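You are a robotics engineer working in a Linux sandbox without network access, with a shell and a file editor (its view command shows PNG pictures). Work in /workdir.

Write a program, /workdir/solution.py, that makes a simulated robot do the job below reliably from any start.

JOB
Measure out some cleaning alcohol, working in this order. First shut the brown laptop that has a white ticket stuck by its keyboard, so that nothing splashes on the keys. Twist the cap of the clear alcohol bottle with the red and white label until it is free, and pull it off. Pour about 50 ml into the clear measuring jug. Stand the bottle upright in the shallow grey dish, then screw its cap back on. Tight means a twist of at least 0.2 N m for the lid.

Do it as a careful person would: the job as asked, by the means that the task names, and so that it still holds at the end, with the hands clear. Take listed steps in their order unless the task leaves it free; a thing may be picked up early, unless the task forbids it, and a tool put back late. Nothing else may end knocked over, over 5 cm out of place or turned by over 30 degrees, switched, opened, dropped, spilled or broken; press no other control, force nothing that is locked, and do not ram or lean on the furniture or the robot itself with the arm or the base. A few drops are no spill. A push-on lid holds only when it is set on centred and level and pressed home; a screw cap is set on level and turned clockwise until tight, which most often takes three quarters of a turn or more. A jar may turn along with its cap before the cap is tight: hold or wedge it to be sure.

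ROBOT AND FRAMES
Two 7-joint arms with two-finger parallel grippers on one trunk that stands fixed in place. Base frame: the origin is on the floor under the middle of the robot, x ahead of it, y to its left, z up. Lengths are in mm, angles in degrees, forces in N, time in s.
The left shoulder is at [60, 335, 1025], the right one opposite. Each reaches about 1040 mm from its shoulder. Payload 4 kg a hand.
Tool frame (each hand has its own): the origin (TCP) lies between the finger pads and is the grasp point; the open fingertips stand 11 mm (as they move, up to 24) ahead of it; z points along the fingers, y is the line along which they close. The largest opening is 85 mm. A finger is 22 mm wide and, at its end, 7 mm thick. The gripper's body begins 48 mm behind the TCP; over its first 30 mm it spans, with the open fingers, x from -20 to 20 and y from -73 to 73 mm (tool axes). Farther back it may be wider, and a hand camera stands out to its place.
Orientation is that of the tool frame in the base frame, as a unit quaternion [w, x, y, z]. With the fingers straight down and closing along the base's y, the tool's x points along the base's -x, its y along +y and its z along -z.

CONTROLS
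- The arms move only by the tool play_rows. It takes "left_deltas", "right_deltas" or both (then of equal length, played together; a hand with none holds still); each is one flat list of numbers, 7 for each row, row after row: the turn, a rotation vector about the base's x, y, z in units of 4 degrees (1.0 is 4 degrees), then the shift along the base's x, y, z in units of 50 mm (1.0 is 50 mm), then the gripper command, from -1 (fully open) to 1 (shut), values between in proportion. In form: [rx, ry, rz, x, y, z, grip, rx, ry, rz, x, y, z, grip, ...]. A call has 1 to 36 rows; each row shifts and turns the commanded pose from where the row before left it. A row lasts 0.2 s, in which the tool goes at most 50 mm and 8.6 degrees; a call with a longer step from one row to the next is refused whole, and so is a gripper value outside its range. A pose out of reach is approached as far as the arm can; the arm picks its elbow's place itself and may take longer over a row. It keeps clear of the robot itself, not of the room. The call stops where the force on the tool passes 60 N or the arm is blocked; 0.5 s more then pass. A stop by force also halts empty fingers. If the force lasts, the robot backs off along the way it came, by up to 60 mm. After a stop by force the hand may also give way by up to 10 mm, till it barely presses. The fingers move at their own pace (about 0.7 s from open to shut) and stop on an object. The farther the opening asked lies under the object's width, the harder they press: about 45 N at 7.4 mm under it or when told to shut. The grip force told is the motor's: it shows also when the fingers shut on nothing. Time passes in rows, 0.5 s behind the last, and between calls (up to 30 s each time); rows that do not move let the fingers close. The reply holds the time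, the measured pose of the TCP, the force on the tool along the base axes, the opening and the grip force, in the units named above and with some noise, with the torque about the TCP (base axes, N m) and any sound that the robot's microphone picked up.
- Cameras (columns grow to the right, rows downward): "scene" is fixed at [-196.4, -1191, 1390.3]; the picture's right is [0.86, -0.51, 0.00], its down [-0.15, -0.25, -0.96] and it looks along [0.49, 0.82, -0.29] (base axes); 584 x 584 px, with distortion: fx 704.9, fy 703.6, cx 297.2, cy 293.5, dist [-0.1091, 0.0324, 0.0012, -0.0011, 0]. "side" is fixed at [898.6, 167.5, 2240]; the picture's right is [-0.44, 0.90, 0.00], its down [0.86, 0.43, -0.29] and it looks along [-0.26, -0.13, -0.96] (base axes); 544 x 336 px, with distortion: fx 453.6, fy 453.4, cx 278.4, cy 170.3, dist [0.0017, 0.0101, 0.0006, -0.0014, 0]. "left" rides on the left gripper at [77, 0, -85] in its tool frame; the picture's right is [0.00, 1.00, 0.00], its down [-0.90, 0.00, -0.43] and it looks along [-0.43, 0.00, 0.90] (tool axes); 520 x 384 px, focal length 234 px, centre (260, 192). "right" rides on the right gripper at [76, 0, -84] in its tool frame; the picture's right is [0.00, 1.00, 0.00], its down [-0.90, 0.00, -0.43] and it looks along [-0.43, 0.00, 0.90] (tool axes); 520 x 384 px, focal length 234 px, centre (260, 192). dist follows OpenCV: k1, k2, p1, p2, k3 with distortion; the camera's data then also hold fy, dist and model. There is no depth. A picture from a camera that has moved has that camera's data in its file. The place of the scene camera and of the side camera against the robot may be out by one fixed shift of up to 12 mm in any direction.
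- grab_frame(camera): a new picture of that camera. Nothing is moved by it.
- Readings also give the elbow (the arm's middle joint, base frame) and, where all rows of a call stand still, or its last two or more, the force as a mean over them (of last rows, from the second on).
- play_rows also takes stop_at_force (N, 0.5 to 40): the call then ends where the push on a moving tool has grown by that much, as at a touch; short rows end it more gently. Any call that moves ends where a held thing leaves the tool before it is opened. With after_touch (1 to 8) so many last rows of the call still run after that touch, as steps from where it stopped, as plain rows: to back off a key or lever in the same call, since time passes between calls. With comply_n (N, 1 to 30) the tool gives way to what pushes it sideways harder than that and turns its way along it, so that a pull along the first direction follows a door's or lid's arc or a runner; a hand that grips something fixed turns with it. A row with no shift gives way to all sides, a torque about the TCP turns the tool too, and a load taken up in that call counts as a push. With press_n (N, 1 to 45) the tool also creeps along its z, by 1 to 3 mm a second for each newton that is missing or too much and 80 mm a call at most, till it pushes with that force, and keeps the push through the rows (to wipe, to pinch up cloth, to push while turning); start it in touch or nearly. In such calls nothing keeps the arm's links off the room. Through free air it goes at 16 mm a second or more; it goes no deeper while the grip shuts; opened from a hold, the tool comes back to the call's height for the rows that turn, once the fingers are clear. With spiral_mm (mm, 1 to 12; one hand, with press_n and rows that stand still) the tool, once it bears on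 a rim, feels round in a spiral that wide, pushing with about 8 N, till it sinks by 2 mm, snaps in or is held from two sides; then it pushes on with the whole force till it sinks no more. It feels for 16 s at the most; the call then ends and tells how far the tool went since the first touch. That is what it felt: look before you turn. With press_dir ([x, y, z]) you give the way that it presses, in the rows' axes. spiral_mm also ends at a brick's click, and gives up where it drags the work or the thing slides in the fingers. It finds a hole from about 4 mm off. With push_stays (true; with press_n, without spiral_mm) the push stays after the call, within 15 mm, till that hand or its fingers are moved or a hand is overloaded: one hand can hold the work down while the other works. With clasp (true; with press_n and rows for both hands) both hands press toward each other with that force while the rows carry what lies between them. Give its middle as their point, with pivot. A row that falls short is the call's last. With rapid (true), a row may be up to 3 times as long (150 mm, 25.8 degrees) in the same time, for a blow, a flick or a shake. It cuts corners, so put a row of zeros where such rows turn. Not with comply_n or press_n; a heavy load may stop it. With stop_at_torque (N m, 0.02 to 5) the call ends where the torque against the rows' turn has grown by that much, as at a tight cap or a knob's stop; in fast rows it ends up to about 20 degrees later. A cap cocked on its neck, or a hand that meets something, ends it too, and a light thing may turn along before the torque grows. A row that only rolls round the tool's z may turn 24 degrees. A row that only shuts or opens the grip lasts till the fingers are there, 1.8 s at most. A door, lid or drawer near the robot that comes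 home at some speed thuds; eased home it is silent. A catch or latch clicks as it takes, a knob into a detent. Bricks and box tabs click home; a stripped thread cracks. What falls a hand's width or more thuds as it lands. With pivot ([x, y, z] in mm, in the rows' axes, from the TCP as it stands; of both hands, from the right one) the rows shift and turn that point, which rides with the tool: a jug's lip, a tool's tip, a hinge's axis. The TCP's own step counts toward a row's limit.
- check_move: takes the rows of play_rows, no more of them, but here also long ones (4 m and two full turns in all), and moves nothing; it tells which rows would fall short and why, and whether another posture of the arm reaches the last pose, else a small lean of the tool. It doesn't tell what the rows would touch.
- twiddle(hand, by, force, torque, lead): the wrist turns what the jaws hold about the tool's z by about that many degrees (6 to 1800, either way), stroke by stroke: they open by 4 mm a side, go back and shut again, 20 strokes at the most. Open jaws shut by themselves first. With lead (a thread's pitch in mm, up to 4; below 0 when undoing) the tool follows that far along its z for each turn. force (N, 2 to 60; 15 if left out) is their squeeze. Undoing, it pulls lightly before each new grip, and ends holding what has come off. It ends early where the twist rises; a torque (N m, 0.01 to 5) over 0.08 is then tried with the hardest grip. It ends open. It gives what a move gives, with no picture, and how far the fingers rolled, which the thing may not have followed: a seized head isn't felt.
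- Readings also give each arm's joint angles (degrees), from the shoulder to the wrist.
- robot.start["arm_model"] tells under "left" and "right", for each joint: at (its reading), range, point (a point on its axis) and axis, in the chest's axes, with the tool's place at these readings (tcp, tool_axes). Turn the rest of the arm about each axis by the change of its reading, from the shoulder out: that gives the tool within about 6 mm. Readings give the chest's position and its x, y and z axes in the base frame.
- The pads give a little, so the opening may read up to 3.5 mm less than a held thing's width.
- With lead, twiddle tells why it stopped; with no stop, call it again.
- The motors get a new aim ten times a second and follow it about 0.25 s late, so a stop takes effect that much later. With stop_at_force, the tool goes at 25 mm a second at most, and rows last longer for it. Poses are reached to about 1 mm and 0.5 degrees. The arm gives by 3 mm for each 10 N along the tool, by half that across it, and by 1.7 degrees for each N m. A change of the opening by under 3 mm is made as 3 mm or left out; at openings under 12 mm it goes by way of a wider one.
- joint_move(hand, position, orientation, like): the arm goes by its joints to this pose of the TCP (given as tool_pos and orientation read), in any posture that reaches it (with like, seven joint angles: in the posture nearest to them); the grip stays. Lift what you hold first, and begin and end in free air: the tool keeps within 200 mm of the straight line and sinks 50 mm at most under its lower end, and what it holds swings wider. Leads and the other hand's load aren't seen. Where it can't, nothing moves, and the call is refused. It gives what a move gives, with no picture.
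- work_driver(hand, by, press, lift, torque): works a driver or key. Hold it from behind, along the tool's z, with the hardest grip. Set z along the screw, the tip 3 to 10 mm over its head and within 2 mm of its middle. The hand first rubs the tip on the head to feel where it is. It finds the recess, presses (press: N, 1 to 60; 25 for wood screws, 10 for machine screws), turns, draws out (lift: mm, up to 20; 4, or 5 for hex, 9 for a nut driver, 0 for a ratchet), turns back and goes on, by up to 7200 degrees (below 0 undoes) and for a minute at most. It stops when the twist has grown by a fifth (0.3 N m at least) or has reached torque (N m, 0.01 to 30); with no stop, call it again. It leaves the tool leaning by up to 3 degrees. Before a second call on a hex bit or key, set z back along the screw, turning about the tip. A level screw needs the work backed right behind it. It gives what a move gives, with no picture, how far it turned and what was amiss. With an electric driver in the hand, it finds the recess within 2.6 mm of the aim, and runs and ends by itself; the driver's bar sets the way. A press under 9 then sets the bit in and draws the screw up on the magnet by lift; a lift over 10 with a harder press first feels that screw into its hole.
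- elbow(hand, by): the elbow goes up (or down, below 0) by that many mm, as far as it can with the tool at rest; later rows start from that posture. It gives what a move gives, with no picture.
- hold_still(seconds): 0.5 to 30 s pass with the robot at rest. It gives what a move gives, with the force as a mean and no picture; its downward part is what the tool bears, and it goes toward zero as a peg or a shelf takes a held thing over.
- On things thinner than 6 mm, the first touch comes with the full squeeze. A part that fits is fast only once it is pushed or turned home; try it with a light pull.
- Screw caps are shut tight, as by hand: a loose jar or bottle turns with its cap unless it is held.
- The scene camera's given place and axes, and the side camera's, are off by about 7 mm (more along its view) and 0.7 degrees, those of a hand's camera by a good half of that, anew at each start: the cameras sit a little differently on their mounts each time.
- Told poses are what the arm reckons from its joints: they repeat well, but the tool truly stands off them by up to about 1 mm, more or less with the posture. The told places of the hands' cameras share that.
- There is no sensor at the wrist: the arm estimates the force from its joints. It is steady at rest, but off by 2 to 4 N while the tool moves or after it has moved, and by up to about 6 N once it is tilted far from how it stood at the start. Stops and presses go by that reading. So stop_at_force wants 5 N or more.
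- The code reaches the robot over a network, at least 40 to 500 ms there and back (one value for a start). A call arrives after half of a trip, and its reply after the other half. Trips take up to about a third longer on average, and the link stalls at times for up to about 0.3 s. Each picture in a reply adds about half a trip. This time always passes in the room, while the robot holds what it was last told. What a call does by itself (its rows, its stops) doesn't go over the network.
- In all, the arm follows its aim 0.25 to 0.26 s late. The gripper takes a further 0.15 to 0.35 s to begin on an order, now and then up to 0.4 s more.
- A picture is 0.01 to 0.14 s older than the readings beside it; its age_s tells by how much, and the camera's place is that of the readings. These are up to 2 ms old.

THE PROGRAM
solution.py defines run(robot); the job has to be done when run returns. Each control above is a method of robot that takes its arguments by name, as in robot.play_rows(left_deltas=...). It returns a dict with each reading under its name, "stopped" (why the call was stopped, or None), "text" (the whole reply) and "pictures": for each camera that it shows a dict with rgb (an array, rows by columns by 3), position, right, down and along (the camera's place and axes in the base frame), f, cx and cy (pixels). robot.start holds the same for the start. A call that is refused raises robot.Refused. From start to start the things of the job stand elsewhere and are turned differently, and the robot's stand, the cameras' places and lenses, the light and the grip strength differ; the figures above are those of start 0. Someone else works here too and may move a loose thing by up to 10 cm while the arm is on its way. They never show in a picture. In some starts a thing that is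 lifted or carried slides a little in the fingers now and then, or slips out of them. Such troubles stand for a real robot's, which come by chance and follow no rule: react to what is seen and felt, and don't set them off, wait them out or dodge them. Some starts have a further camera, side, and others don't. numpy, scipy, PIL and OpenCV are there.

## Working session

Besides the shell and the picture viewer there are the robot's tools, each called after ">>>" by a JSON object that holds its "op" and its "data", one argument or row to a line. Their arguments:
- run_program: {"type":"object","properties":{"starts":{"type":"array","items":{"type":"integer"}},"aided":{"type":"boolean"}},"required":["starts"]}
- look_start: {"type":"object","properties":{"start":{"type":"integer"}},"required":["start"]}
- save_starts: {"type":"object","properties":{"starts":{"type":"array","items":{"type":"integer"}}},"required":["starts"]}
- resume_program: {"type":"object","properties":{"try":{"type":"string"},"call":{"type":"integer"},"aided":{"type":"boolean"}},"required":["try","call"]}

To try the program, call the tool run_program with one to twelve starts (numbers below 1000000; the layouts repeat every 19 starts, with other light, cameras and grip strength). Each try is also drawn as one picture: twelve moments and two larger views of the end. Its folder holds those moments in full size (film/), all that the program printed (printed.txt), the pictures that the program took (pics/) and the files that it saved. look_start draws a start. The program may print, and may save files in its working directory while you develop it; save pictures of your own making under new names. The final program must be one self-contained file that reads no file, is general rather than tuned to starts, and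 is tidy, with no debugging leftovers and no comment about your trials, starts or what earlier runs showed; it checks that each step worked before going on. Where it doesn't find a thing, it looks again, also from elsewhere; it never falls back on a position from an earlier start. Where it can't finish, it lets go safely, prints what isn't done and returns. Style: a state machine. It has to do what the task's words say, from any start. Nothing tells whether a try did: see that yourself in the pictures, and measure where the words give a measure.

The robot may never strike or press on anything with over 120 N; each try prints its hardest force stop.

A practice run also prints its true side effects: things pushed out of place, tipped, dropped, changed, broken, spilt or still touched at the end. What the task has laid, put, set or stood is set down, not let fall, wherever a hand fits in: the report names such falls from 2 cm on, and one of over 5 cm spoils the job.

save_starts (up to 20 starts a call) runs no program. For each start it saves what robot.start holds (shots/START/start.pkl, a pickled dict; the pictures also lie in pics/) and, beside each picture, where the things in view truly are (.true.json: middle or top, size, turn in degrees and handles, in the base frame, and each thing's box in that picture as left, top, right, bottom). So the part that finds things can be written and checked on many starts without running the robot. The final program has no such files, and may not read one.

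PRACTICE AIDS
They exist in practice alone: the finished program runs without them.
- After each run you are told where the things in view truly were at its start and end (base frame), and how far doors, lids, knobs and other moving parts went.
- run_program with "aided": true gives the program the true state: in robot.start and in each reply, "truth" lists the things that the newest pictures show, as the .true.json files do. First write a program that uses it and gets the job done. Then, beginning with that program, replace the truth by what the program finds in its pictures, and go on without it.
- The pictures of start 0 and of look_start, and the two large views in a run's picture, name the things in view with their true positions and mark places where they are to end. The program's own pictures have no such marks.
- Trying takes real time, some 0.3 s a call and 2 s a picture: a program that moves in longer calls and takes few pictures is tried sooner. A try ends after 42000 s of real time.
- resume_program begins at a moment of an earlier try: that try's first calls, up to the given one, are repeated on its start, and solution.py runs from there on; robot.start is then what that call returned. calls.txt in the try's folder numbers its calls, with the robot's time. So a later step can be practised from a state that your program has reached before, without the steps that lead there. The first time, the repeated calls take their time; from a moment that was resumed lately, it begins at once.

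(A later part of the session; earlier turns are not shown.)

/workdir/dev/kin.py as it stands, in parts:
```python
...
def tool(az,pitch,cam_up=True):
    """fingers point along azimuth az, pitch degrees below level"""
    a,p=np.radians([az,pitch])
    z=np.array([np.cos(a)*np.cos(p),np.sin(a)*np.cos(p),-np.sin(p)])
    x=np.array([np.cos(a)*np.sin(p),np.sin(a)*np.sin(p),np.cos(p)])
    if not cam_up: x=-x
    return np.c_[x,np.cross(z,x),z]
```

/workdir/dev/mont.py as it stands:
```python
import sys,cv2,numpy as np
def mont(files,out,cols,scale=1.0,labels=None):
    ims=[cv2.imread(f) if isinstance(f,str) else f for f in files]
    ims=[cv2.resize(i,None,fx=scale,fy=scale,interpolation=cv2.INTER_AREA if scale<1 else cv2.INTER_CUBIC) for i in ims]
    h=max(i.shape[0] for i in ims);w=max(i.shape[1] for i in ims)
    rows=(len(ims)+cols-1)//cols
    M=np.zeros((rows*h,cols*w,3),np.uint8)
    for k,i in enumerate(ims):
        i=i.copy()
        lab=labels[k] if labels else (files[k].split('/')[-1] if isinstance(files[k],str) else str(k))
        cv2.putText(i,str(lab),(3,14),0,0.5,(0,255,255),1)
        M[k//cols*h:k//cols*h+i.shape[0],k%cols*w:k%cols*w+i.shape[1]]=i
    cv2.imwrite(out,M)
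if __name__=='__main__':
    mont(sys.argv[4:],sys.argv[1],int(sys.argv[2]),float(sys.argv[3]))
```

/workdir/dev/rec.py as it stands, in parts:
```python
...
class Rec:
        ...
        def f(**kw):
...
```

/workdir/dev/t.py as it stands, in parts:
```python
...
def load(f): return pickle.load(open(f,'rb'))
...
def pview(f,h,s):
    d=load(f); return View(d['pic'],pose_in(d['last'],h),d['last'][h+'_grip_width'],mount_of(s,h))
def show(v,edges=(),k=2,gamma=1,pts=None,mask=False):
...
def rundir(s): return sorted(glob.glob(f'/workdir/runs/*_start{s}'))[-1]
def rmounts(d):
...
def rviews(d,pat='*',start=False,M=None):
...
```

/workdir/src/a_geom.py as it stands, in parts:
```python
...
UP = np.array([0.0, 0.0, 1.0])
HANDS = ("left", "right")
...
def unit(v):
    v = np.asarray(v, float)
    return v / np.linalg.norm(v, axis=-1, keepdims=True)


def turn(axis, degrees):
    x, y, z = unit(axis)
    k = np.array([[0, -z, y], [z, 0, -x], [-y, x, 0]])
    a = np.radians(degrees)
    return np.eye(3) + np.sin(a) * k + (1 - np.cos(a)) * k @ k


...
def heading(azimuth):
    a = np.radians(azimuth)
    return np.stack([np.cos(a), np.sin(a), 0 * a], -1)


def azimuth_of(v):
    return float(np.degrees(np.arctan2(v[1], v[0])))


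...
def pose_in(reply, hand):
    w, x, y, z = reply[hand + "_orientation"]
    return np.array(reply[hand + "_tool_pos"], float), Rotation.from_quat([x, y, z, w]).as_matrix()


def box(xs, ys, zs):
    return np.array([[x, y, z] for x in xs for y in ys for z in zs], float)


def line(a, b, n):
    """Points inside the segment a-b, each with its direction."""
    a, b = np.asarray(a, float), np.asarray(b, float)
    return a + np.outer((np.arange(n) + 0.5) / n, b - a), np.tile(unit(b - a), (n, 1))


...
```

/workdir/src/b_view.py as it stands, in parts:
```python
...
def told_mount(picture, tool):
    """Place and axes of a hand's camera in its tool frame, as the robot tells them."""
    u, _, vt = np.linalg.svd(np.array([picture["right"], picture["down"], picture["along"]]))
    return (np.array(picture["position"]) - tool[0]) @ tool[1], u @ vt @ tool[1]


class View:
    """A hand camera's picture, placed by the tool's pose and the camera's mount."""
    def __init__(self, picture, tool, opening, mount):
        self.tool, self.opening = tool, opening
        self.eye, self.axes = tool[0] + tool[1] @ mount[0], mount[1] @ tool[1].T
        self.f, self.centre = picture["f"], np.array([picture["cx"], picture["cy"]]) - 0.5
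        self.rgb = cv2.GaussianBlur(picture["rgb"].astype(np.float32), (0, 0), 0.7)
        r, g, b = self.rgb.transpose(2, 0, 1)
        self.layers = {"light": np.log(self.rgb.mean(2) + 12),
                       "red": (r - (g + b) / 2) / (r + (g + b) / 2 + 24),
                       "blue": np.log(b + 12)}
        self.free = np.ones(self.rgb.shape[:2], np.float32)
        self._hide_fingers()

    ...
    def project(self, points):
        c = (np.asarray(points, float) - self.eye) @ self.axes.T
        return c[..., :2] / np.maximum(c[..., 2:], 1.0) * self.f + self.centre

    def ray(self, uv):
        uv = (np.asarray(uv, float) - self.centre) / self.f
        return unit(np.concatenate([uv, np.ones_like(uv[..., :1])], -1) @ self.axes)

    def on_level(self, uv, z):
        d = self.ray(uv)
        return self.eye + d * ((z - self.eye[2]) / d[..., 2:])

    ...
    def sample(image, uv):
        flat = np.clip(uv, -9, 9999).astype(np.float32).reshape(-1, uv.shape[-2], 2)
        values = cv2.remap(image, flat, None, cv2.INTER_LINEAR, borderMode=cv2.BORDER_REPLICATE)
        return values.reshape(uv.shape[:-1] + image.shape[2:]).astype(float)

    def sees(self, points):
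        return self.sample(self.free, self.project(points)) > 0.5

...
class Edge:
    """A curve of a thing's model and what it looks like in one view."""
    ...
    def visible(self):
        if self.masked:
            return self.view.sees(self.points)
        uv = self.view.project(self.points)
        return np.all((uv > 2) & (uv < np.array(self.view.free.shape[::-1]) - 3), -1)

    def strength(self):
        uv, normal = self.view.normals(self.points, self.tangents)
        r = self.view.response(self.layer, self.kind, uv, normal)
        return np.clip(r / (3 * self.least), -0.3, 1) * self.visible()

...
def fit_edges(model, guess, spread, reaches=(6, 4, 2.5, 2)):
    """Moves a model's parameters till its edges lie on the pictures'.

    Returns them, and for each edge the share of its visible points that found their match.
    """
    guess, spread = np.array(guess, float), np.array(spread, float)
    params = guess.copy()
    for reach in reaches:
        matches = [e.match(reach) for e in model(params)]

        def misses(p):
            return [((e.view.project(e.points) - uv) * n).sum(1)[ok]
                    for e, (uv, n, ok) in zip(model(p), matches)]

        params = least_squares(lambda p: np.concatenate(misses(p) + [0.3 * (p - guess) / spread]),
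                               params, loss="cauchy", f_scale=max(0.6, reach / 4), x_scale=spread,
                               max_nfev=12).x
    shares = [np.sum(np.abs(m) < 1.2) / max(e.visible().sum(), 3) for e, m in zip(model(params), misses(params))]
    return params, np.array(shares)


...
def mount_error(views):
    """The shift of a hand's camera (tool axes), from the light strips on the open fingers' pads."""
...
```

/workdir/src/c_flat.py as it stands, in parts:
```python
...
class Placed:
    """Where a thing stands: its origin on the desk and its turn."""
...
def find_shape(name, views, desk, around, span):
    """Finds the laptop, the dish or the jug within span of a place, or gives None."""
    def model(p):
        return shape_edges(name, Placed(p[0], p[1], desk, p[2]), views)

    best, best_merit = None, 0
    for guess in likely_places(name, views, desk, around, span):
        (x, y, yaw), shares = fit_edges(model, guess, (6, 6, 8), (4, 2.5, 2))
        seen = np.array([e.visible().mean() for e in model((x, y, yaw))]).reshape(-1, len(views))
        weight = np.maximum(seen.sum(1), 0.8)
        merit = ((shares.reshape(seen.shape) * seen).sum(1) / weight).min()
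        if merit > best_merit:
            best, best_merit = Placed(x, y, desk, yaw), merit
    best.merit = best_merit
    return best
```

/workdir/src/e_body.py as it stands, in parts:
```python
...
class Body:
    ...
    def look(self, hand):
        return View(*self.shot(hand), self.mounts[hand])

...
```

```bash
cd /workdir; python3 - <<'EOF'
p='src/b_view.py'; s=open(p).read()
s=s.replace("np.abs(m) < 1.2)","np.abs(m) < 0.6 * reach)")
open(p,'w').write(s)
p='src/c_flat.py'; s=open(p).read()
s=s.replace("(4, 2.5, 2))\n        seen","(5, 3.5, 3))\n        seen")
s=s.replace("merit = ((shares.reshape(seen.shape) * seen).sum(1) / weight).min()","merit = ((shares.reshape(seen.shape) * seen).sum(1) / weight); mm=merit; merit=merit.min()")
s=s.replace("best, best_merit = Placed(x, y, desk, yaw), merit","best, best_merit = Placed(x, y, desk, yaw), merit; best.mm=mm\n        allm.append(merit)")
s=s.replace("best, best_merit = None, 0","best, best_merit = None, -1; allm=[]")
s=s.replace("best.merit = best_merit","best.merit = best_merit; best.allm=np.array(allm)")
open(p,'w').write(s)
EOF
cat > /tmp/a.py <<'EOF'
exec(open('/workdir/dev/t.py').read())
from multiprocessing import Pool
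def tr(T,name):
    if name=='jug':
        t=T['measuring jug']; return np.array(t['centre'])[:2]-14.5*heading(t['yaw'])[:2],t['yaw']
    if name=='dish': return np.array(T['parts dish']['centre'][:2]),90
    return np.array(T['ticketed laptop lid']['pivot'][:2]),1.15
def job(s):
    V=rviews(rundir(s)); T=V[-1].truth; out=[]
    for name,ar,sp in (('laptop',(800,250),400),('dish',(700,-100),450),('jug',(650,-250),450)):
        t=time.time(); f=find_shape(name,V,760,ar,sp); c,yaw=tr(T,name)
        out.append('%s %s %5.1f %s %s'%(name,np.round(f.origin[:2]-c,0),(f.yaw-yaw+180)%360-180,f.mm if name=='laptop' else '',f.allm))
    return str(s)+' | '.join(out)
cv2.setNumThreads(0)
with Pool(2) as p: print('\n'.join(p.map(job,range(100,116))))
EOF
OMP_NUM_THREADS=1 python3 /tmp/a.py
```

```text
100laptop [-5.  0.]   0.1 [0.91 0.71 0.62] [0.62 0.62 0.26 0.2 ] | dish [-6.  0.]  -0.3  [0.79 0.56 0.49 0.45] | jug [-5.  0.]  10.5  [0.86 0.32 0.3  0.23]
101laptop [-4.  2.]   0.5 [0.68 0.63 0.61] [0.59 0.59 0.61 0.27] | dish [-4. -2.]  -0.1  [0.77 0.51 0.48 0.53] | jug [-4. -2.]   7.2  [0.76 0.32 0.37 0.32]
102laptop [-3.  0.]   0.1 [0.85 0.91 0.51] [0.51 0.2  0.11 0.12] | dish [-2. -4.]  -0.8  [0.66 0.65 0.5  0.53] | jug [-1. -1.]   4.0  [0.74 0.37 0.45 0.39]
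103laptop [-0.  1.]   0.3 [1.   0.98 0.59] [0.59 0.57 0.58 0.23] | dish [1. 1.]   0.1  [0.9  0.56 0.42 0.47] | jug [1. 0.]   1.4  [0.92 0.21 0.31 0.3 ]
104laptop [-2. -2.]   0.2 [0.88 0.95 0.47] [0.47 0.47 0.12 0.1 ] | dish [ 0. -0.]   0.1  [0.7  0.55 0.45 0.39] | jug [1. 2.]   3.5  [0.97 0.23 0.24 0.25]
105laptop [-3.  5.]   0.5 [0.89 0.89 0.46] [0.46 0.46 0.38 0.34] | dish [-0.  5.]   0.5  [0.91 0.5  0.5  0.61] | jug [3. 4.]   1.8  [0.83 0.32 0.3  0.32]
106laptop [ 2. -2.]   0.1 [0.9  0.99 0.49] [0.48 0.48 0.49 0.14] | dish [ 3. -2.]   0.1  [0.83 0.44 0.84 0.5 ] | jug [ 1. -1.]  -0.0  [0.9  0.3  0.35 0.42]
107laptop [0. 4.]   0.3 [0.84 0.89 0.56] [0.56 0.56 0.24 0.24] | dish [3. 3.]  -0.4  [0.81 0.59 0.47 0.69] | jug [ 1. -2.]   3.4  [0.92 0.09 0.09 0.12]
108laptop [-2. -4.]  -0.1 [0.82 0.89 0.38] [0.38 0.38 0.01 0.05] | dish [-1.  3.]  -0.8  [0.76 0.59 0.49 0.55] | jug [2. 3.] 152.1  [0.73 0.19 0.21 0.21]
109laptop [-1.  3.]   0.2 [0.92 0.9  0.67] [0.67 0.67 0.3  0.33] | dish [-0.  1.]  -0.2  [0.94 0.64 0.74 0.52] | jug [ 0. -1.] -73.2  [0.71 0.21 0.16 0.23]
110laptop [ 1. -0.]  -0.0 [0.86 0.77 0.72] [0.72 0.72 0.26 0.27] | dish [1. 0.]   0.0  [0.78 0.5  0.46 0.42] | jug [3. 2.]  -0.2  [0.94 0.35 0.28 0.12]
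111laptop [-2. -3.]  -0.1 [1.   1.   0.76] [0.76 0.75 0.45 0.36] | dish [-1. -1.]   0.0  [0.81 0.48 0.48 0.48] | jug [0. 1.]   3.3  [0.88 0.24 0.17 0.14]
112laptop [ 1. -4.]  -0.2 [0.93 1.   0.41] [0.41 0.38 0.08 0.09] | dish [ 0. -4.]  -0.2  [0.9  0.51 0.56 0.65] | jug [-2. -3.]   7.3  [0.88 0.23 0.28 0.32]
113laptop [-3.  3.]   0.7 [0.79 0.76 0.62] [0.62 0.39 0.31 0.39] | dish [-1. -4.]   1.0  [0.68 0.58 0.52 0.5 ] | jug [ 1. -4.]   3.8  [0.81 0.42 0.3  0.42]
114laptop [-2.  1.]   0.5 [0.85 0.92 0.72] [0.72 0.42 0.39 0.3 ] | dish [ 1. -2.]   0.3  [0.94 0.62 0.57 0.47] | jug [ 1. -4.]   0.8  [0.9  0.21 0.39 0.16]
115laptop [-1. -1.]  -0.1 [0.95 0.91 0.52] [0.52 0.52 0.09 0.25] | dish [-5. -1.]  -1.4  [0.78 0.51 0.41 0.45] | jug [1. 1.]   2.1  [0.97 0.36 0.32 0.35]
```

```bash
cd /workdir; cat > src/c_flat.py <<'EOF'


# ---------------------------------------------------------------- laptop, dish and jug

JUG = dict(height=145.0, radius=60.0, spout=72.0, handle=102.0)
LAPTOP = dict(hinge=26.0, lid=270.0, depth=277.0, half=192.0, shut=32.0)
DISH = dict(half=(65.0, 45.0), rim=12.0)


def joined(curves):
    return np.vstack([c[0] for c in curves]), np.vstack([c[1] for c in curves])


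def sides(xs, ys, z, spacing):
    """The four sides of a level rectangle, counter-clockwise."""
    corners = box(xs, ys, (z,))[[0, 2, 3, 1, 0]]
    return [line(a + 3 * unit(b - a), b - 3 * unit(b - a), max(3, int(np.linalg.norm(b - a) / spacing)))
            for a, b in zip(corners, corners[1:])]


def jug_rim():
    angles = np.linspace(20, 340, 55)
    rim = heading(angles) * (59 + 12 * np.exp(-((angles - 180) / 23) ** 2))[:, None] + (JUG["height"] - 1) * UP
    return (rim[1:] + rim[:-1]) / 2, unit(np.diff(rim, axis=0))


# Level edges in each thing's own frame, with heights over the desk, and how they look.
# The laptop's origin lies under its hinge, with x away from its user; its edges are the ticket's
# and the keyboard's. The jug's x points to its handle.
SHAPES = {
    "laptop": [(joined(sides((-250, -211), (-163, -100), 20, 5)), "light", "fall", 0.04),
               (joined(sides((-168, -44), (-172, 172), 20, 18)), "light", "rise", 0.06)],
    "dish": [(side, "light", "fall", 0.07) for side in sides((-65, 65), (-45, 45), 11, 8)],
    "jug": [(jug_rim(), "light", "line", 0.02)],
}
TURNS = {"laptop": np.arange(-45, 46, 2.5), "dish": np.arange(0, 180, 5), "jug": np.arange(0, 360, 12)}
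LEAST_MATCH = {"laptop": 0.5, "dish": 0.35, "jug": 0.55}


class Placed:
    """Where a thing stands: its origin on the desk and its turn."""

    def __init__(self, x, y, z, yaw):
        self.origin, self.yaw, self.axes = np.array([x, y, z], float), float(yaw), turn(UP, yaw)

    def point(self, own):
        return np.asarray(own, float) @ self.axes.T + self.origin

    def own(self, points):
        return (points - self.origin) @ self.axes


def shape_edges(name, placed, views):
    return [Edge(view, (placed.point(points), tangents @ placed.axes.T), *looks)
            for (points, tangents), *looks in SHAPES[name] for view in views]


def likely_places(name, views, around, span, count=4, cell=3.0):
    """The places and turns on the desk at which the pictures hold most of a thing's edges."""
    n = int(span / cell)
    rim = int(max(np.linalg.norm(part[0][0][:, :2], axis=1).max() for part in SHAPES[name]) / cell) + 2
    steps = np.arange(-n - rim, n + rim + 1) * cell
    grid = box(steps, steps, (0,)).reshape(len(steps), len(steps), 3) + around
    score, evidence = np.zeros((len(TURNS[name]), 2 * n + 1, 2 * n + 1), np.float32), {}
    for (points, tangents), *looks in SHAPES[name]:
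        level = grid + points[0, 2] * UP
        weight = np.maximum(sum(view.sees(level) * 1.0 for view in views), 1) ** -0.7
        for plane, yaw in zip(score, TURNS[name]):
            cells = np.round(points @ turn(UP, yaw).T / cell).astype(int) + rim
            for (i, j, _), tangent in zip(cells, tangents):
                way = round((azimuth_of(tangent) + yaw) / 22.5) % 16 * 22.5
                if (way, *looks) not in evidence:
                    total = sum(Edge(view, (level, heading(way)), *looks).strength() for view in views)
                    evidence[(way, *looks)] = (total * weight).astype(np.float32)
                plane += evidence[(way, *looks)][i:i + 2 * n + 1, j:j + 2 * n + 1]
    best, found = score.max(0), []
    for _ in range(count):
        i, j = np.unravel_index(best.argmax(), best.shape)
        found.append((*grid[i + rim, j + rim, :2], TURNS[name][score[:, i, j].argmax()]))
        best[max(i - 6, 0):i + 7, max(j - 6, 0):j + 7] = -np.inf
    return found


def find_shape(name, views, around, span):
    """Finds the laptop, the dish or the jug within span of a place on the desk, or gives None."""
    def model(p):
        return shape_edges(name, Placed(p[0], p[1], around[2], p[2]), views)

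    best, best_match = None, LEAST_MATCH[name]
    for guess in likely_places(name, views, around, span):
        (x, y, yaw), shares = fit_edges(model, guess, (6, 6, 8), (5, 3.5, 3))
        seen = np.array([e.visible().mean() for e in model((x, y, yaw))]).reshape(-1, len(views))
        match = np.min((shares.reshape(seen.shape) * seen).sum(1) / np.maximum(seen.sum(1), 0.8))
        DBG.append(match)
        if match > best_match + 0.03 * (best is not None):
            best, best_match = Placed(x, y, around[2], yaw), match
    return best
DBG=[]
EOF
cat >> dev/t.py <<'EOF'
def tr(T,name):
    if name=='jug':
        t=T['measuring jug']; return np.array(t['centre'])[:2]-14.5*heading(t['yaw'])[:2],t['yaw']
    if name=='dish': return np.array(T['parts dish']['centre'][:2]),90
    return np.array(T['ticketed laptop lid']['pivot'][:2]),1.15
def pmap(f,items):
    from multiprocessing import Pool
    cv2.setNumThreads(0)
    with Pool(2) as p: return p.map(f,list(items))
EOF
sed -i '1i import os; os.environ["OMP_NUM_THREADS"]="1"; os.environ["OPENBLAS_NUM_THREADS"]="1"' dev/t.py
cat > /tmp/a.py <<'EOF'
exec(open('/workdir/dev/t.py').read())
def job(s):
    V=rviews(rundir(s)); T=V[-1].truth; out=[]
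    for name,ar,sp in (('laptop',(800,400,760),550),('dish',(700,-100,760),450),('jug',(650,-250,760),450)):
        DBG.clear(); f=find_shape(name,V,np.array(ar),sp); c,yaw=tr(T,name)
        out.append('%s %s %5.1f %s'%(name,np.round(f.origin[:2]-c,0),(f.yaw-yaw+180)%360-180,np.array(DBG)) if f else name+' NONE %s'%np.array(DBG))
    return str(s)+' | '.join(out)
print('\n'.join(pmap(job,range(100,116))))
EOF
python3 /tmp/a.py
```

```text
100laptop [-0. -2.]  -0.9 [0.73 0.6  0.73 0.28] | dish [-6.  0.]  -0.3 [0.64 0.2  0.   0.05] | jug [-5.  0.]  10.5 [0.86 0.32 0.3  0.23]
101laptop [1. 2.]   0.2 [0.61 0.61 0.47 0.25] | dish [-4. -2.]  -0.1 [0.59 0.11 0.05 0.19] | jug [-4. -2.]   7.2 [0.76 0.32 0.37 0.32]
102laptop [-2.  0.]  -0.1 [0.83 0.83 0.47 0.34] | dish [-2. -4.]  -0.8 [0.41 0.31 0.   0.  ] | jug [-1. -1.]   4.0 [0.74 0.37 0.45 0.39]
103laptop [0. 1.]   0.3 [1.   0.5  0.45 0.99] | dish [1. 1.]   0.1 [0.81 0.19 0.   0.  ] | jug [1. 0.]   1.4 [0.92 0.21 0.31 0.3 ]
104laptop [-0.  0.]  -0.1 [0.97 0.96 0.62 0.43] | dish [ 0. -0.]   0.1 [0.39 0.07 0.02 0.  ] | jug [1. 2.]   3.5 [0.97 0.23 0.24 0.25]
105laptop [-0.  3.]  -0.1 [0.85 0.85 0.53 0.26] | dish [-0.  5.]   0.5 [0.83 0.   0.2  0.  ] | jug [3. 4.]   1.8 [0.83 0.32 0.3  0.32]
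106laptop [ 2. -2.]   0.1 [0.91 0.91 0.51 0.45] | dish [ 3. -2.]   0.1 [0.52 0.   0.58 0.18] | jug [ 1. -1.]  -0.0 [0.9  0.3  0.35 0.42]
107laptop [ 1. -1.]   0.0 [0.89 0.89 0.49 0.39] | dish [3. 3.]  -0.4 [0.55 0.17 0.   0.5 ] | jug [ 1. -2.]   3.4 [0.92 0.09 0.09 0.12]
108laptop [-1. -4.]  -0.1 [0.82 0.82 0.59 0.36] | dish [-1.  3.]  -0.8 [0.57 0.   0.   0.  ] | jug [2. 3.] 152.1 [0.73 0.19 0.21 0.21]
109laptop [-1.  1.]   0.0 [0.92 0.92 0.53 0.41] | dish [-0.  1.]  -0.2 [0.86 0.25 0.48 0.  ] | jug [ 0. -1.] -73.2 [0.71 0.21 0.16 0.23]
110laptop [ 2. -1.]  -0.3 [0.91 0.59 0.91 0.3 ] | dish [1. 0.]   0.0 [0.73 0.   0.02 0.05] | jug [3. 2.]  -0.2 [0.94 0.35 0.28 0.12]
111laptop [-2. -2.]  -0.1 [1.   0.61 1.   0.47] | dish [-1. -1.]   0.0 [0.47 0.05 0.14 0.  ] | jug [0. 1.]   3.3 [0.88 0.24 0.17 0.14]
112laptop [ 2. -4.]  -0.3 [0.92 0.67 0.92 0.39] | dish [ 0. -4.]  -0.2 [0.78 0.23 0.14 0.07] | jug [-2. -3.]   7.3 [0.88 0.23 0.28 0.32]
113laptop [-1.  2.]   0.2 [0.78 0.68 0.55 0.48] | dish [-1. -4.]   1.0 [0.48 0.2  0.09 0.09] | jug [ 1. -4.]   3.8 [0.81 0.42 0.3  0.42]
114laptop [ 0. -0.]  -0.1 [0.84 0.53 0.84 0.38] | dish [ 1. -2.]   0.3 [0.89 0.25 0.02 0.  ] | jug [ 1. -4.]   0.8 [0.9  0.21 0.39 0.16]
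115laptop [ 1. -1.]  -0.3 [0.98 0.62 0.97 0.26] | dish [-5. -1.]  -1.4 [0.61 0.16 0.   0.07] | jug [1. 1.]   2.1 [0.97 0.36 0.32 0.35]
```

```bash
cd /workdir; sed -i 's/DBG.append(match)/DBG.append((x,y,yaw,match))/' src/c_flat.py; cat > /tmp/a.py <<'EOF'
exec(open('/workdir/dev/t.py').read())
for s,name,ar,sp in ((106,'dish',(700,-100,760),450),(107,'dish',(700,-100,760),450),(109,'dish',(700,-100,760),450),(112,'laptop',(800,400,760),550),(113,'laptop',(800,400,760),550)):
    V=rviews(rundir(s)); DBG.clear(); f=find_shape(name,V,np.array(ar),sp); print(s,np.array(DBG).round(2).tolist())
EOF
python3 /tmp/a.py
```

```text
106 [[753.51, -22.46, 89.94, 0.52], [752.55, -53.88, 88.39, 0.0], [753.45, -22.41, 90.09, 0.58], [652.03, 188.67, 1.68, 0.18]]
107 [[702.66, -217.17, 89.63, 0.55], [600.25, -7.11, 1.27, 0.17], [601.89, 12.6, 91.71, 0.0], [702.52, -204.65, 89.23, 0.5]]
109 [[649.51, -219.08, 89.76, 0.86], [547.26, -7.92, 0.99, 0.25], [649.2, -204.93, 89.41, 0.48], [540.28, 289.5, 1.29, 0.0]]
112 [[906.77, 191.28, 0.88, 0.92], [907.33, 159.14, 0.93, 0.67], [906.76, 191.32, 0.89, 0.92], [906.17, 223.01, 0.9, 0.39]]
113 [[853.86, 196.62, 1.37, 0.78], [853.91, 181.9, 1.23, 0.68], [854.07, 166.87, 1.43, 0.55], [853.67, 211.41, 1.43, 0.48]]
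```

```bash
cd /workdir; cat > /tmp/a.py <<'EOF'
exec(open('/workdir/dev/t.py').read())
R='/workdir/runs/'
ims=[show(pview(R+f+'.pkl',h,4),k=1.3,mask=False) for f,h in (('003_start4/l_pre','left'),('003_start4/l_at','left'),('003_start4/l_grip','left'),('004_start4/r_pre','right'),('004_start4/r_at','right'),('004_start4/l_at','left'),('004_start4/l_end','left'),('005_start4/r_off','right'),('005_start4/l_off','left'))]
mont(ims,'/workdir/view/a.png',3)
EOF
python3 /tmp/a.py
```

```text
(no output)
```

View /workdir/view/a.png

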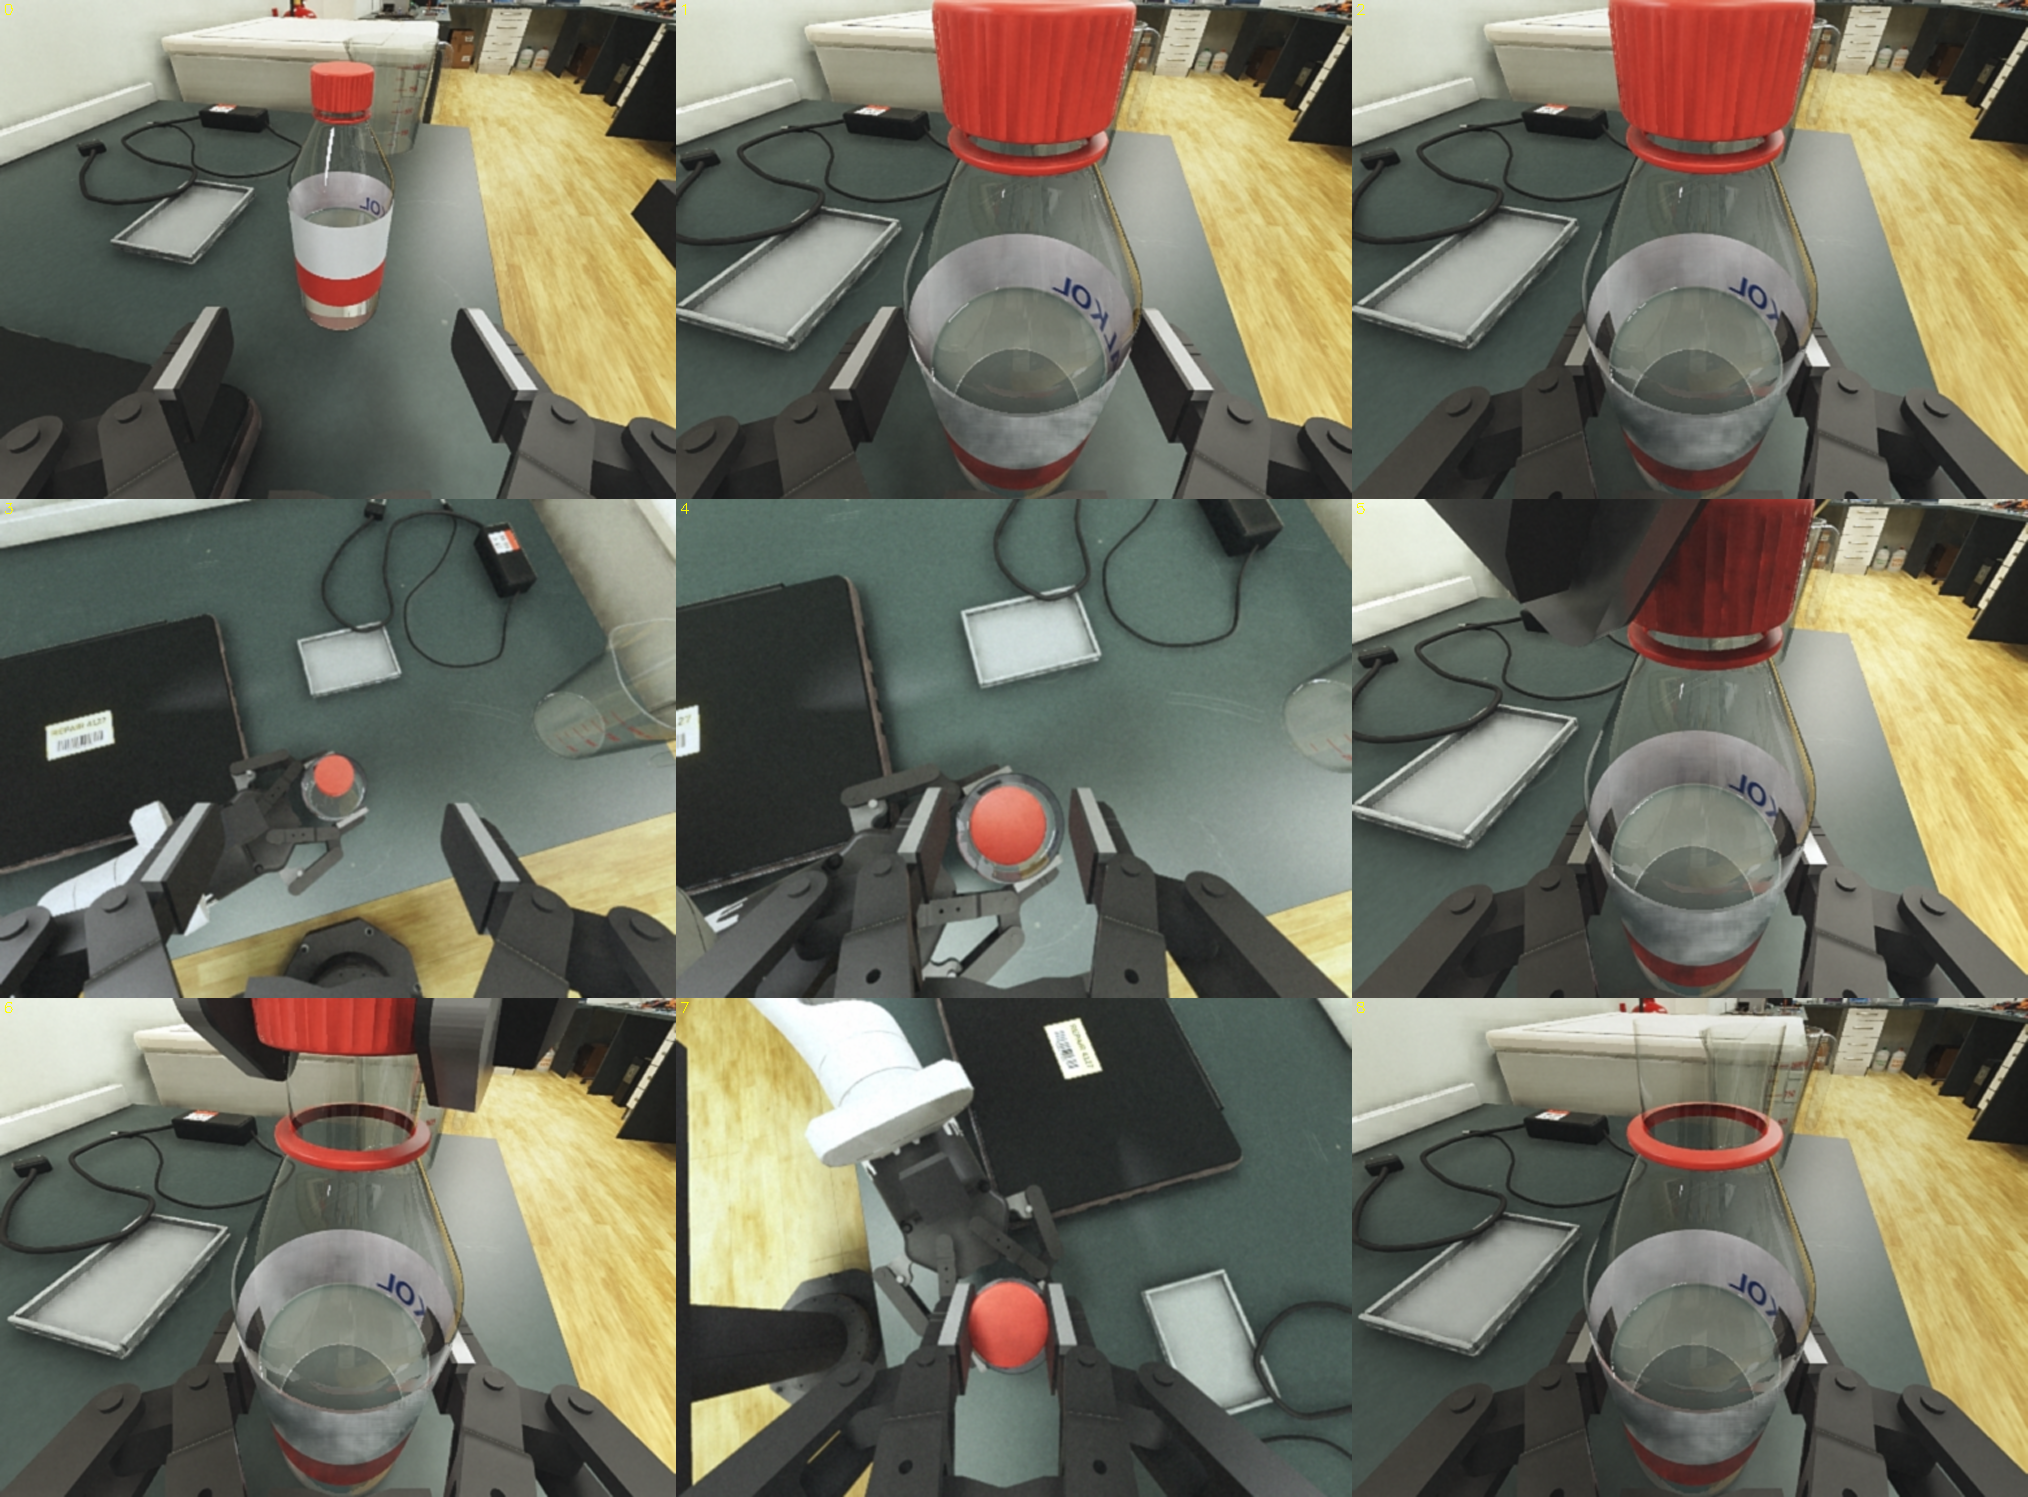

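```bash
cd /workdir; python3 - <<'EOF'
p='src/c_flat.py'; s=open(p).read()
a=s.index("    best, best_match = None, LEAST_MATCH[name]")
s=s[:a]+'''    for guess in likely_places(name, views, around, span):
        (x, y, yaw), shares = fit_edges(model, guess, (6, 6, 8), (5, 3.5, 3))
        seen = np.array([e.visible().mean() for e in model((x, y, yaw))]).reshape(-1, len(views))
        if np.min((shares.reshape(seen.shape) * seen).sum(1) / np.maximum(seen.sum(1), 0.8)) > LEAST_MATCH[name]:
            return Placed(x, y, around[2], yaw)
    return None


def lid_angle(views, laptop):
    """How far the lid stands open, from the edges of its dark outline."""
    def score(angle):
        out = np.array([-np.cos(np.radians(angle)), 0, np.sin(np.radians(angle))])
        corners = [laptop.point(r * out + [0, side * LAPTOP["half"], LAPTOP["hinge"]])
                   for r, side in ((40, -1), (LAPTOP["lid"], -1), (LAPTOP["lid"], 1), (40, 1))]
        total = 0
        for view in views:
            facing = np.cross(corners[1] - corners[0], corners[2] - corners[1]) @ (view.eye - corners[0]) > 0
            curve = joined([line(a, b, 20) for a, b in zip(corners, corners[1:])])
            total += Edge(view, curve, "light", "rise" if facing else "fall", 0.06).strength().sum()
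        return total

    angles = np.arange(0, 125.0)
    return float(angles[np.convolve([score(a) for a in angles], np.ones(3), "same").argmax()])
'''
s=s.replace('LEAST_MATCH = {"laptop": 0.5, "dish": 0.35, "jug": 0.55}','LEAST_MATCH = {"laptop": 0.5, "dish": 0.33, "jug": 0.55}')
open(p,'w').write(s)
EOF
cat > src/d_bottle.py <<'EOF'


# ---------------------------------------------------------------- bottle and cap

# Heights over the bottle's foot.
BOTTLE = dict(radius=32.2, band=36.5, white=62.0, label=103.0, ring=150.0, ring_top=151.7, mouth=168.0)
CAP = dict(radius=15.0, seat=155.0, height=16.0)


class Round:
    """A round thing: the middle of its underside, and its axis."""

    def __init__(self, foot, axis=UP):
        self.foot, self.axis = np.asarray(foot, float), unit(axis)

    def at(self, height):
        return self.foot + height * self.axis

    def lean(self):
        return float(np.degrees(np.arccos(np.clip(self.axis[2], -1, 1))))

    def in_tool(self, tool):
        return Round((self.foot - tool[0]) @ tool[1], self.axis @ tool[1])

    def carried_by(self, tool):
        return Round(tool[0] + tool[1] @ self.foot, tool[1] @ self.axis)

    def changed(self, change):
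        """Shifted by three values, and leant about its point at the sixth by two more."""
        across = unit(np.cross(self.axis, [0.6, 0.8, 0.01]))
        axis = unit(self.axis + np.radians(change[3]) * across + np.radians(change[4]) * np.cross(self.axis, across))
        return Round(self.at(change[5]) + change[:3] - change[5] * axis, axis)

    def facing(self, view, radius):
        """The way to the camera and across it, and half the angle of the wall that the camera sees."""
        out = view.eye - self.foot
        out = out - (out @ self.axis) * self.axis + [1e-6, 0, 0]
        half = np.degrees(np.arccos(min(radius / np.linalg.norm(out), 1)))
        return unit(out), np.cross(self.axis, unit(out)), half

    def hoop(self, view, height, radius, first, last, n):
        """Part of a circle round the axis; the angles count from the side that faces the camera."""
        near, across, _ = self.facing(view, radius)
        a = np.radians(first + (np.arange(n) + 0.5) / n * (last - first))[:, None]
        return self.at(height) + radius * (np.cos(a) * near + np.sin(a) * across), np.cos(a) * across - np.sin(a) * near

    def flanks(self, view, low, high, radius, n):
        near, across, half = self.facing(view, radius)
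        left, right = (radius * (np.cos(a) * near + np.sin(a) * across) for a in np.radians([-half, half]))
        return joined([line(self.at(low) + right, self.at(high) + right, n),
                       line(self.at(high) + left, self.at(low) + left, n)])

    def corners(self, radius, low, high):
        across = unit(np.cross(self.axis, [0.6, 0.8, 0.01]))
        return np.array([self.at(h) + radius * turn(self.axis, a) @ across
                         for a in range(0, 360, 30) for h in (low, high)])


def cap_edges(cap, view):
    """The red outline of the cap, all but its lower edge."""
    half = cap.facing(view, CAP["radius"])[2]
    edges = [Edge(view, cap.hoop(view, CAP["height"], CAP["radius"], half, 360 - half, 20), "red", "fall")]
    return edges + [Edge(view, cap.flanks(view, 1, CAP["height"] - 1, CAP["radius"], 4), "red", "fall")]


def ring_edges(bottle, view):
    """The outline of the red ring under the cap, on the bare neck."""
    half = bottle.facing(view, CAP["radius"])[2]
    return [Edge(view, bottle.hoop(view, BOTTLE["ring"], CAP["radius"], -half - 8, half + 8, 20), "red", "fall"),
            Edge(view, bottle.hoop(view, BOTTLE["ring_top"], CAP["radius"], half + 8, 352 - half, 20), "red", "fall")]


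def label_edges(bottle, view):
    r = BOTTLE["radius"]
    half = 0.85 * bottle.facing(view, r)[2]
    return [Edge(view, bottle.hoop(view, BOTTLE["band"], r, -half, half, 12), "red", "fall"),
            Edge(view, bottle.hoop(view, BOTTLE["white"], r, -half, half, 12), "red", "rise"),
            Edge(view, bottle.flanks(view, BOTTLE["band"] + 2, BOTTLE["white"] - 2, r, 4), "red", "fall"),
            Edge(view, bottle.hoop(view, BOTTLE["label"], r, -half, half, 12), "light", "step"),
            Edge(view, bottle.hoop(view, BOTTLE["label"], r, 115, 245, 12), "light", "step")]


def bottle_edges(bottle, view, capped):
    neck = ring_edges(bottle, view)
    if capped:
        neck = neck[:1] + cap_edges(Round(bottle.at(CAP["seat"]), bottle.axis), view)
    return neck + label_edges(bottle, view)


def red_spots(view):
    """The middles of the picture's red patches."""
    red = view.layers["red"]
    count, _, stats, middles = cv2.connectedComponentsWithStats(((red > 0.2) * view.free).astype(np.uint8))
    return [middles[k] for k in range(1, count) if stats[k, cv2.CC_STAT_AREA] >= 12]


def matched(edges, shares):
    """The share of the edges' visible length in the picture that was found."""
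    lengths = np.array([np.linalg.norm(np.diff(e.view.project(e.points), axis=0), axis=1).clip(0, 2).mean()
                        * e.visible().sum() for e in edges])
    return float(shares @ lengths / max(lengths.sum(), 60))


def find_bottle(views, desks, capped):
    """Finds the bottle standing at one of these heights, or gives None."""
    top = CAP["seat"] + CAP["height"] / 2 if capped else BOTTLE["ring"]
    guesses = [view.on_level(spot, z + top) - top * UP for view in views for spot in red_spots(view) for z in desks
               if view.ray(spot)[2] < -0.05 and z + top < view.eye[2] - 20]

    def model(foot):
        return [e for view in views for e in bottle_edges(Round(foot), view, capped)]

    def colour(foot):
        total = 0
        for view in views:
            bottle = Round(foot)
            red = np.vstack([bottle.hoop(view, top, 12, 0, 360, 6)[0], bottle.hoop(view, 50, 30, -50, 50, 6)[0]])
            plain = np.vstack([bottle.hoop(view, top, 30, 60, 300, 6)[0], bottle.hoop(view, 88, 30, -50, 50, 6)[0]])
            for points, sign in ((red, 1), (plain, -1)):
                total += sign * np.sum((view.sample(view.layers["red"], view.project(points)) > 0.2) * view.sees(points))
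        return total

    best, best_match = None, 0.0
    for guess in sorted(guesses, key=colour, reverse=True)[:3]:
        foot, shares = fit_edges(model, guess, (10, 10, 10 if len(desks) > 1 else 1), (8, 5, 3, 2.5))
        if matched(model(foot), shares) > best_match:
            best, best_match = Round(foot), matched(model(foot), shares)
    best.m=best_match
    return best
EOF
cat > /tmp/a.py <<'EOF'
exec(open('/workdir/dev/t.py').read())
def job(s):
    V=rviews(rundir(s)); T=V[-1].truth; out=[]
    c=np.array(T['alcohol bottle']['centre'])-[0,0,84]
    t=time.time(); b=find_bottle(V[:3],np.arange(600,950,12),True); out.append('%s m%.2f %.1fs'%(b.foot-c,b.m,time.time()-t))
    for v in V:
        b=find_bottle([v],[760],True); out.append('%s m%.2f'%(np.round(b.foot-c)[:2],b.m))
    p,_=tr(T,'laptop'); out.append(str(lid_angle(V[:3],Placed(*p,760,1.15))))
    return str(s)+' '+' | '.join(out)
print('\n'.join(pmap(job,range(100,116))))
EOF
python3 /tmp/a.py
```

```text
100 [-2.31 -1.24 -3.58] m0.67 2.1s | [-11.  10.] m0.93 | [-14. -14.] m0.95 | [-13.  -4.] m0.89 | [-8. 11.] m0.97 | 70.0
101 [ 0.1  -1.62 -2.38] m0.72 1.0s | [-2.  9.] m0.98 | [-3. -8.] m0.98 | [-5. -4.] m0.91 | [ 2. 11.] m0.97 | 70.0
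102 [-0.43 -3.2  -2.63] m0.79 1.6s | [-12.   9.] m0.90 | [ -7. -12.] m0.97 | [-8. -5.] m0.96 | [-8. 12.] m0.92 | 71.0
103 [ 2.06  0.15 -0.95] m0.82 0.9s | [-3.  7.] m0.94 | [ 1. -7.] m0.98 | [ 0. -5.] m0.93 | [0. 8.] m0.97 | 70.0
104 [-2.14  0.48  3.12] m0.86 1.0s | [ 218. -399.] m0.32 | [-7. -3.] m0.91 | [-7.  4.] m0.92 | [-8. 13.] m0.95 | 70.0
105 [-0.91  1.63 -1.62] m0.68 1.5s | [-6. 11.] m0.99 | [-8. -5.] m0.96 | [-6. -4.] m0.93 | [-3. 14.] m0.98 | 69.0
106 [ 2.5  -1.92  1.07] m0.88 1.7s | [-3.  3.] m0.91 | [ 2. -6.] m0.91 | [ 0. -5.] m0.92 | [-2.  6.] m0.94 | 71.0
107 [ 0.56 -1.24  1.14] m0.66 1.4s | [361. 982.] m0.30 | [-5. -6.] m0.91 | [-3.  2.] m0.88 | [ 3. 10.] m0.94 | 70.0
108 [-2.6   0.04  2.57] m0.77 1.2s | [-5.  5.] m0.96 | [-5. -2.] m0.89 | [-4.  1.] m0.84 | [-5.  8.] m0.98 | 19.0
109 [ 1.41  0.2  -3.73] m0.71 1.1s | [1. 7.] m0.99 | [-1. -7.] m0.91 | [ 2. -2.] m0.54 | [498. 883.] m0.30 | 70.0
110 [1.13 2.46 3.45] m0.86 1.0s | [384. 993.] m0.33 | [-1. -0.] m0.95 | [-1.  4.] m0.91 | [263. 915.] m0.22 | 70.0
111 [ 0.3  -1.59 -0.97] m0.83 1.2s | [-4.  3.] m0.89 | [-136. -516.] m0.22 | [ 0. -2.] m0.96 | [-2.  5.] m0.90 | 70.0
112 [ 1.84 -2.22 -1.25] m0.81 1.8s | [-6.  8.] m0.97 | [ 1. -5.] m0.95 | [-4. -4.] m0.91 | [-4. 11.] m0.97 | 71.0
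113 [ 1.33 -3.57 -4.04] m0.71 1.2s | [-2. 11.] m0.94 | [ -2. -12.] m0.94 | [-4. -5.] m0.79 | [ 0. 12.] m0.94 | 70.0
114 [ 1.67 -2.08 -6.56] m0.74 1.0s | [-1.  4.] m0.92 | [ 363. -534.] m0.36 | [ 1. -4.] m0.91 | [2. 6.] m0.98 | 70.0
115 [-0.87  0.28  0.92] m0.80 1.2s | [-10.   9.] m1.00 | [-9. -6.] m0.99 | [-1.  0.] m0.91 | [-10.  11.] m0.98 | 69.0
```

```bash
cd /workdir; python3 - <<'EOF'
p='src/b_view.py'; s=open(p).read()
a=s.index('        self.layers = {'); b=s.index('        self.free = np.ones')
s=s[:a]+'''        light, red, full = (r + g + b) / 3, r - (g + b) / 2, r + (g + b) / 2 + 24
        self.redness = red / full
        self.layers = {"light": light / (cv2.GaussianBlur(light, (0, 0), 6) + 12),
                       "red": red / cv2.GaussianBlur(full, (0, 0), 6)}
'''+s[b:]
open(p,'w').write(s)
p='src/d_bottle.py'; s=open(p).read()
s=s.replace('''    red = view.layers["red"]
''','').replace("((red > 0.2) * view.free)","((view.redness > 0.2) * view.free)").replace('view.sample(view.layers["red"], view','view.sample(view.redness, view')
s=s.replace("10 if len(desks) > 1 else 1)","10 if len(desks) > 1 else 0.3)")
open(p,'w').write(s)
EOF
cat > /tmp/b.py <<'EOF'
exec(open('/workdir/dev/t.py').read())
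def job(s):
    d=rundir(s) if s>=100 else f'/workdir/shots/{s}'
    st=load(d+'/start.pkl'); out=[]
    for h in HANDS:
        m=told_mount(st['pictures'][h],pose_in(st,h)); e=mount_error([View(st['pictures'][h],pose_in(st,h),85,m)]); out.append(e if e is not None else [np.nan]*3)
    return out
E=np.array(pmap(job,list(range(19))+list(range(100,116)))).reshape(-1,3); print(np.isnan(E).sum(),np.nanmean(E,0),np.nanstd(E,0))
old=np.array([[rmounts(rundir(s))[h][0]-told_mount(load(rundir(s)+'/start.pkl')['pictures'][h],pose_in(load(rundir(s)+'/start.pkl'),h))[0] for h in HANDS] for s in range(100,116)]).reshape(-1,3)
print((E[38:]-old).mean(0),(E[38:]-old).std(0))
EOF
python3 /tmp/b.py; ls runs/008_start100/*.pk; sed -i 's/np.round(b.foot-c)\[:2\]/np.round(b.foot-c)/' /tmp/a.py; python3 /tmp/a.py
```

```text
0 [-0.58 -0.04  1.83] [3.25 2.49 4.22]
[-0.03  0.    0.03] [0.07 0.04 0.2 ]
runs/008_start100/mounts.pk
100 [-1.82 -0.39 -4.22] m0.89 1.9s | [-7.  6.  4.] m0.93 | [-10.  -9.   4.] m0.97 | [-9. -2.  7.] m0.91 | [-5.  5.  3.] m0.92 | 70.0
101 [-0.09 -1.03 -2.87] m0.73 1.2s | [1. 5. 6.] m0.95 | [-2. -5.  1.] m0.95 | [-3. -2.  4.] m0.87 | [3. 6. 6.] m0.95 | 70.0
102 [ 0.73 -2.74 -3.99] m0.89 1.4s | [-8.  6.  5.] m0.89 | [-2. -7.  0.] m0.99 | [-4. -4.  2.] m0.91 | [-5.  7.  4.] m0.92 | 71.0
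103 [ 2.   -0.03 -1.63] m0.90 1.0s | [-0.  2.  1.] m0.92 | [ 1. -6.  4.] m0.96 | [ 1. -3.  4.] m0.92 | [1. 5. 2.] m0.96 | 70.0
104 [-1.92  0.4   2.15] m0.91 1.3s | [171. 870.   0.] m0.17 | [-4. -1.  5.] m0.93 | [-3.  3.  4.] m0.90 | [-6.  7.  7.] m0.93 | 70.0
105 [-0.1   1.94 -1.79] m0.75 1.3s | [-3.  7.  5.] m0.95 | [-7. -3.  3.] m0.96 | [-3. -1.  7.] m0.91 | [-1.  8.  5.] m0.94 | 70.0
106 [ 2.27 -1.7   0.56] m0.92 1.7s | [-1.  1.  5.] m0.91 | [ 2. -6.  4.] m0.94 | [ 1. -3.  3.] m0.94 | [-0.  2.  5.] m0.93 | 71.0
107 [ 1.09 -1.16 -1.12] m0.79 1.1s | [327. 961. -92.] m0.24 | [-2. -4.  5.] m0.93 | [-0. -0.  3.] m0.85 | [4. 9. 3.] m0.96 | 71.0
108 [-2.5  -0.03  2.06] m0.81 1.1s | [-4.  2.  4.] m0.96 | [-3. -2.  4.] m0.94 | [-2.  1.  8.] m0.86 | [-4.  3.  5.] m0.98 | 19.0
109 [ 0.41  0.15 -3.61] m0.88 1.1s | [2. 5. 1.] m0.97 | [-1. -5.  3.] m0.93 | [ 2. -1. 14.] m1.00 | [392. 783.  -0.] m0.20 | 70.0
110 [1.28 2.22 2.08] m0.90 0.8s | [-42. 139.   0.] m0.17 | [1. 2. 4.] m0.98 | [1. 2. 1.] m0.88 | [263. 913.  -0.] m0.23 | 70.0
111 [-0.02 -1.29 -1.34] m0.88 1.0s | [-2.  1.  5.] m0.87 | [-135. -511.   -0.] m0.20 | [-0. -2.  0.] m0.93 | [-2.  2.  5.] m0.89 | 70.0
112 [ 1.58 -2.37 -1.15] m0.90 1.9s | [-3.  4.  6.] m0.96 | [ 2. -4.  0.] m0.96 | [-0. -3.  2.] m0.87 | [-3.  6.  6.] m0.96 | 71.0
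113 [ 1.91 -3.3  -4.89] m0.75 1.2s | [0. 6. 6.] m0.96 | [ -1. -10.   2.] m0.94 | [-3. -4.  9.] m0.82 | [1. 7. 6.] m0.93 | 71.0
114 [ 2.02 -1.96 -6.71] m0.79 0.9s | [1. 2. 5.] m0.90 | [ 245. -523.    0.] m0.30 | [-0. -5. -0.] m0.84 | [1. 3. 4.] m0.95 | 70.0
115 [-0.06  0.27  0.18] m0.87 1.2s | [-6.  4.  3.] m0.99 | [-5. -4.  7.] m0.96 | [1. 0. 0.] m0.91 | [-7.  5.  3.] m0.97 | 69.0
```

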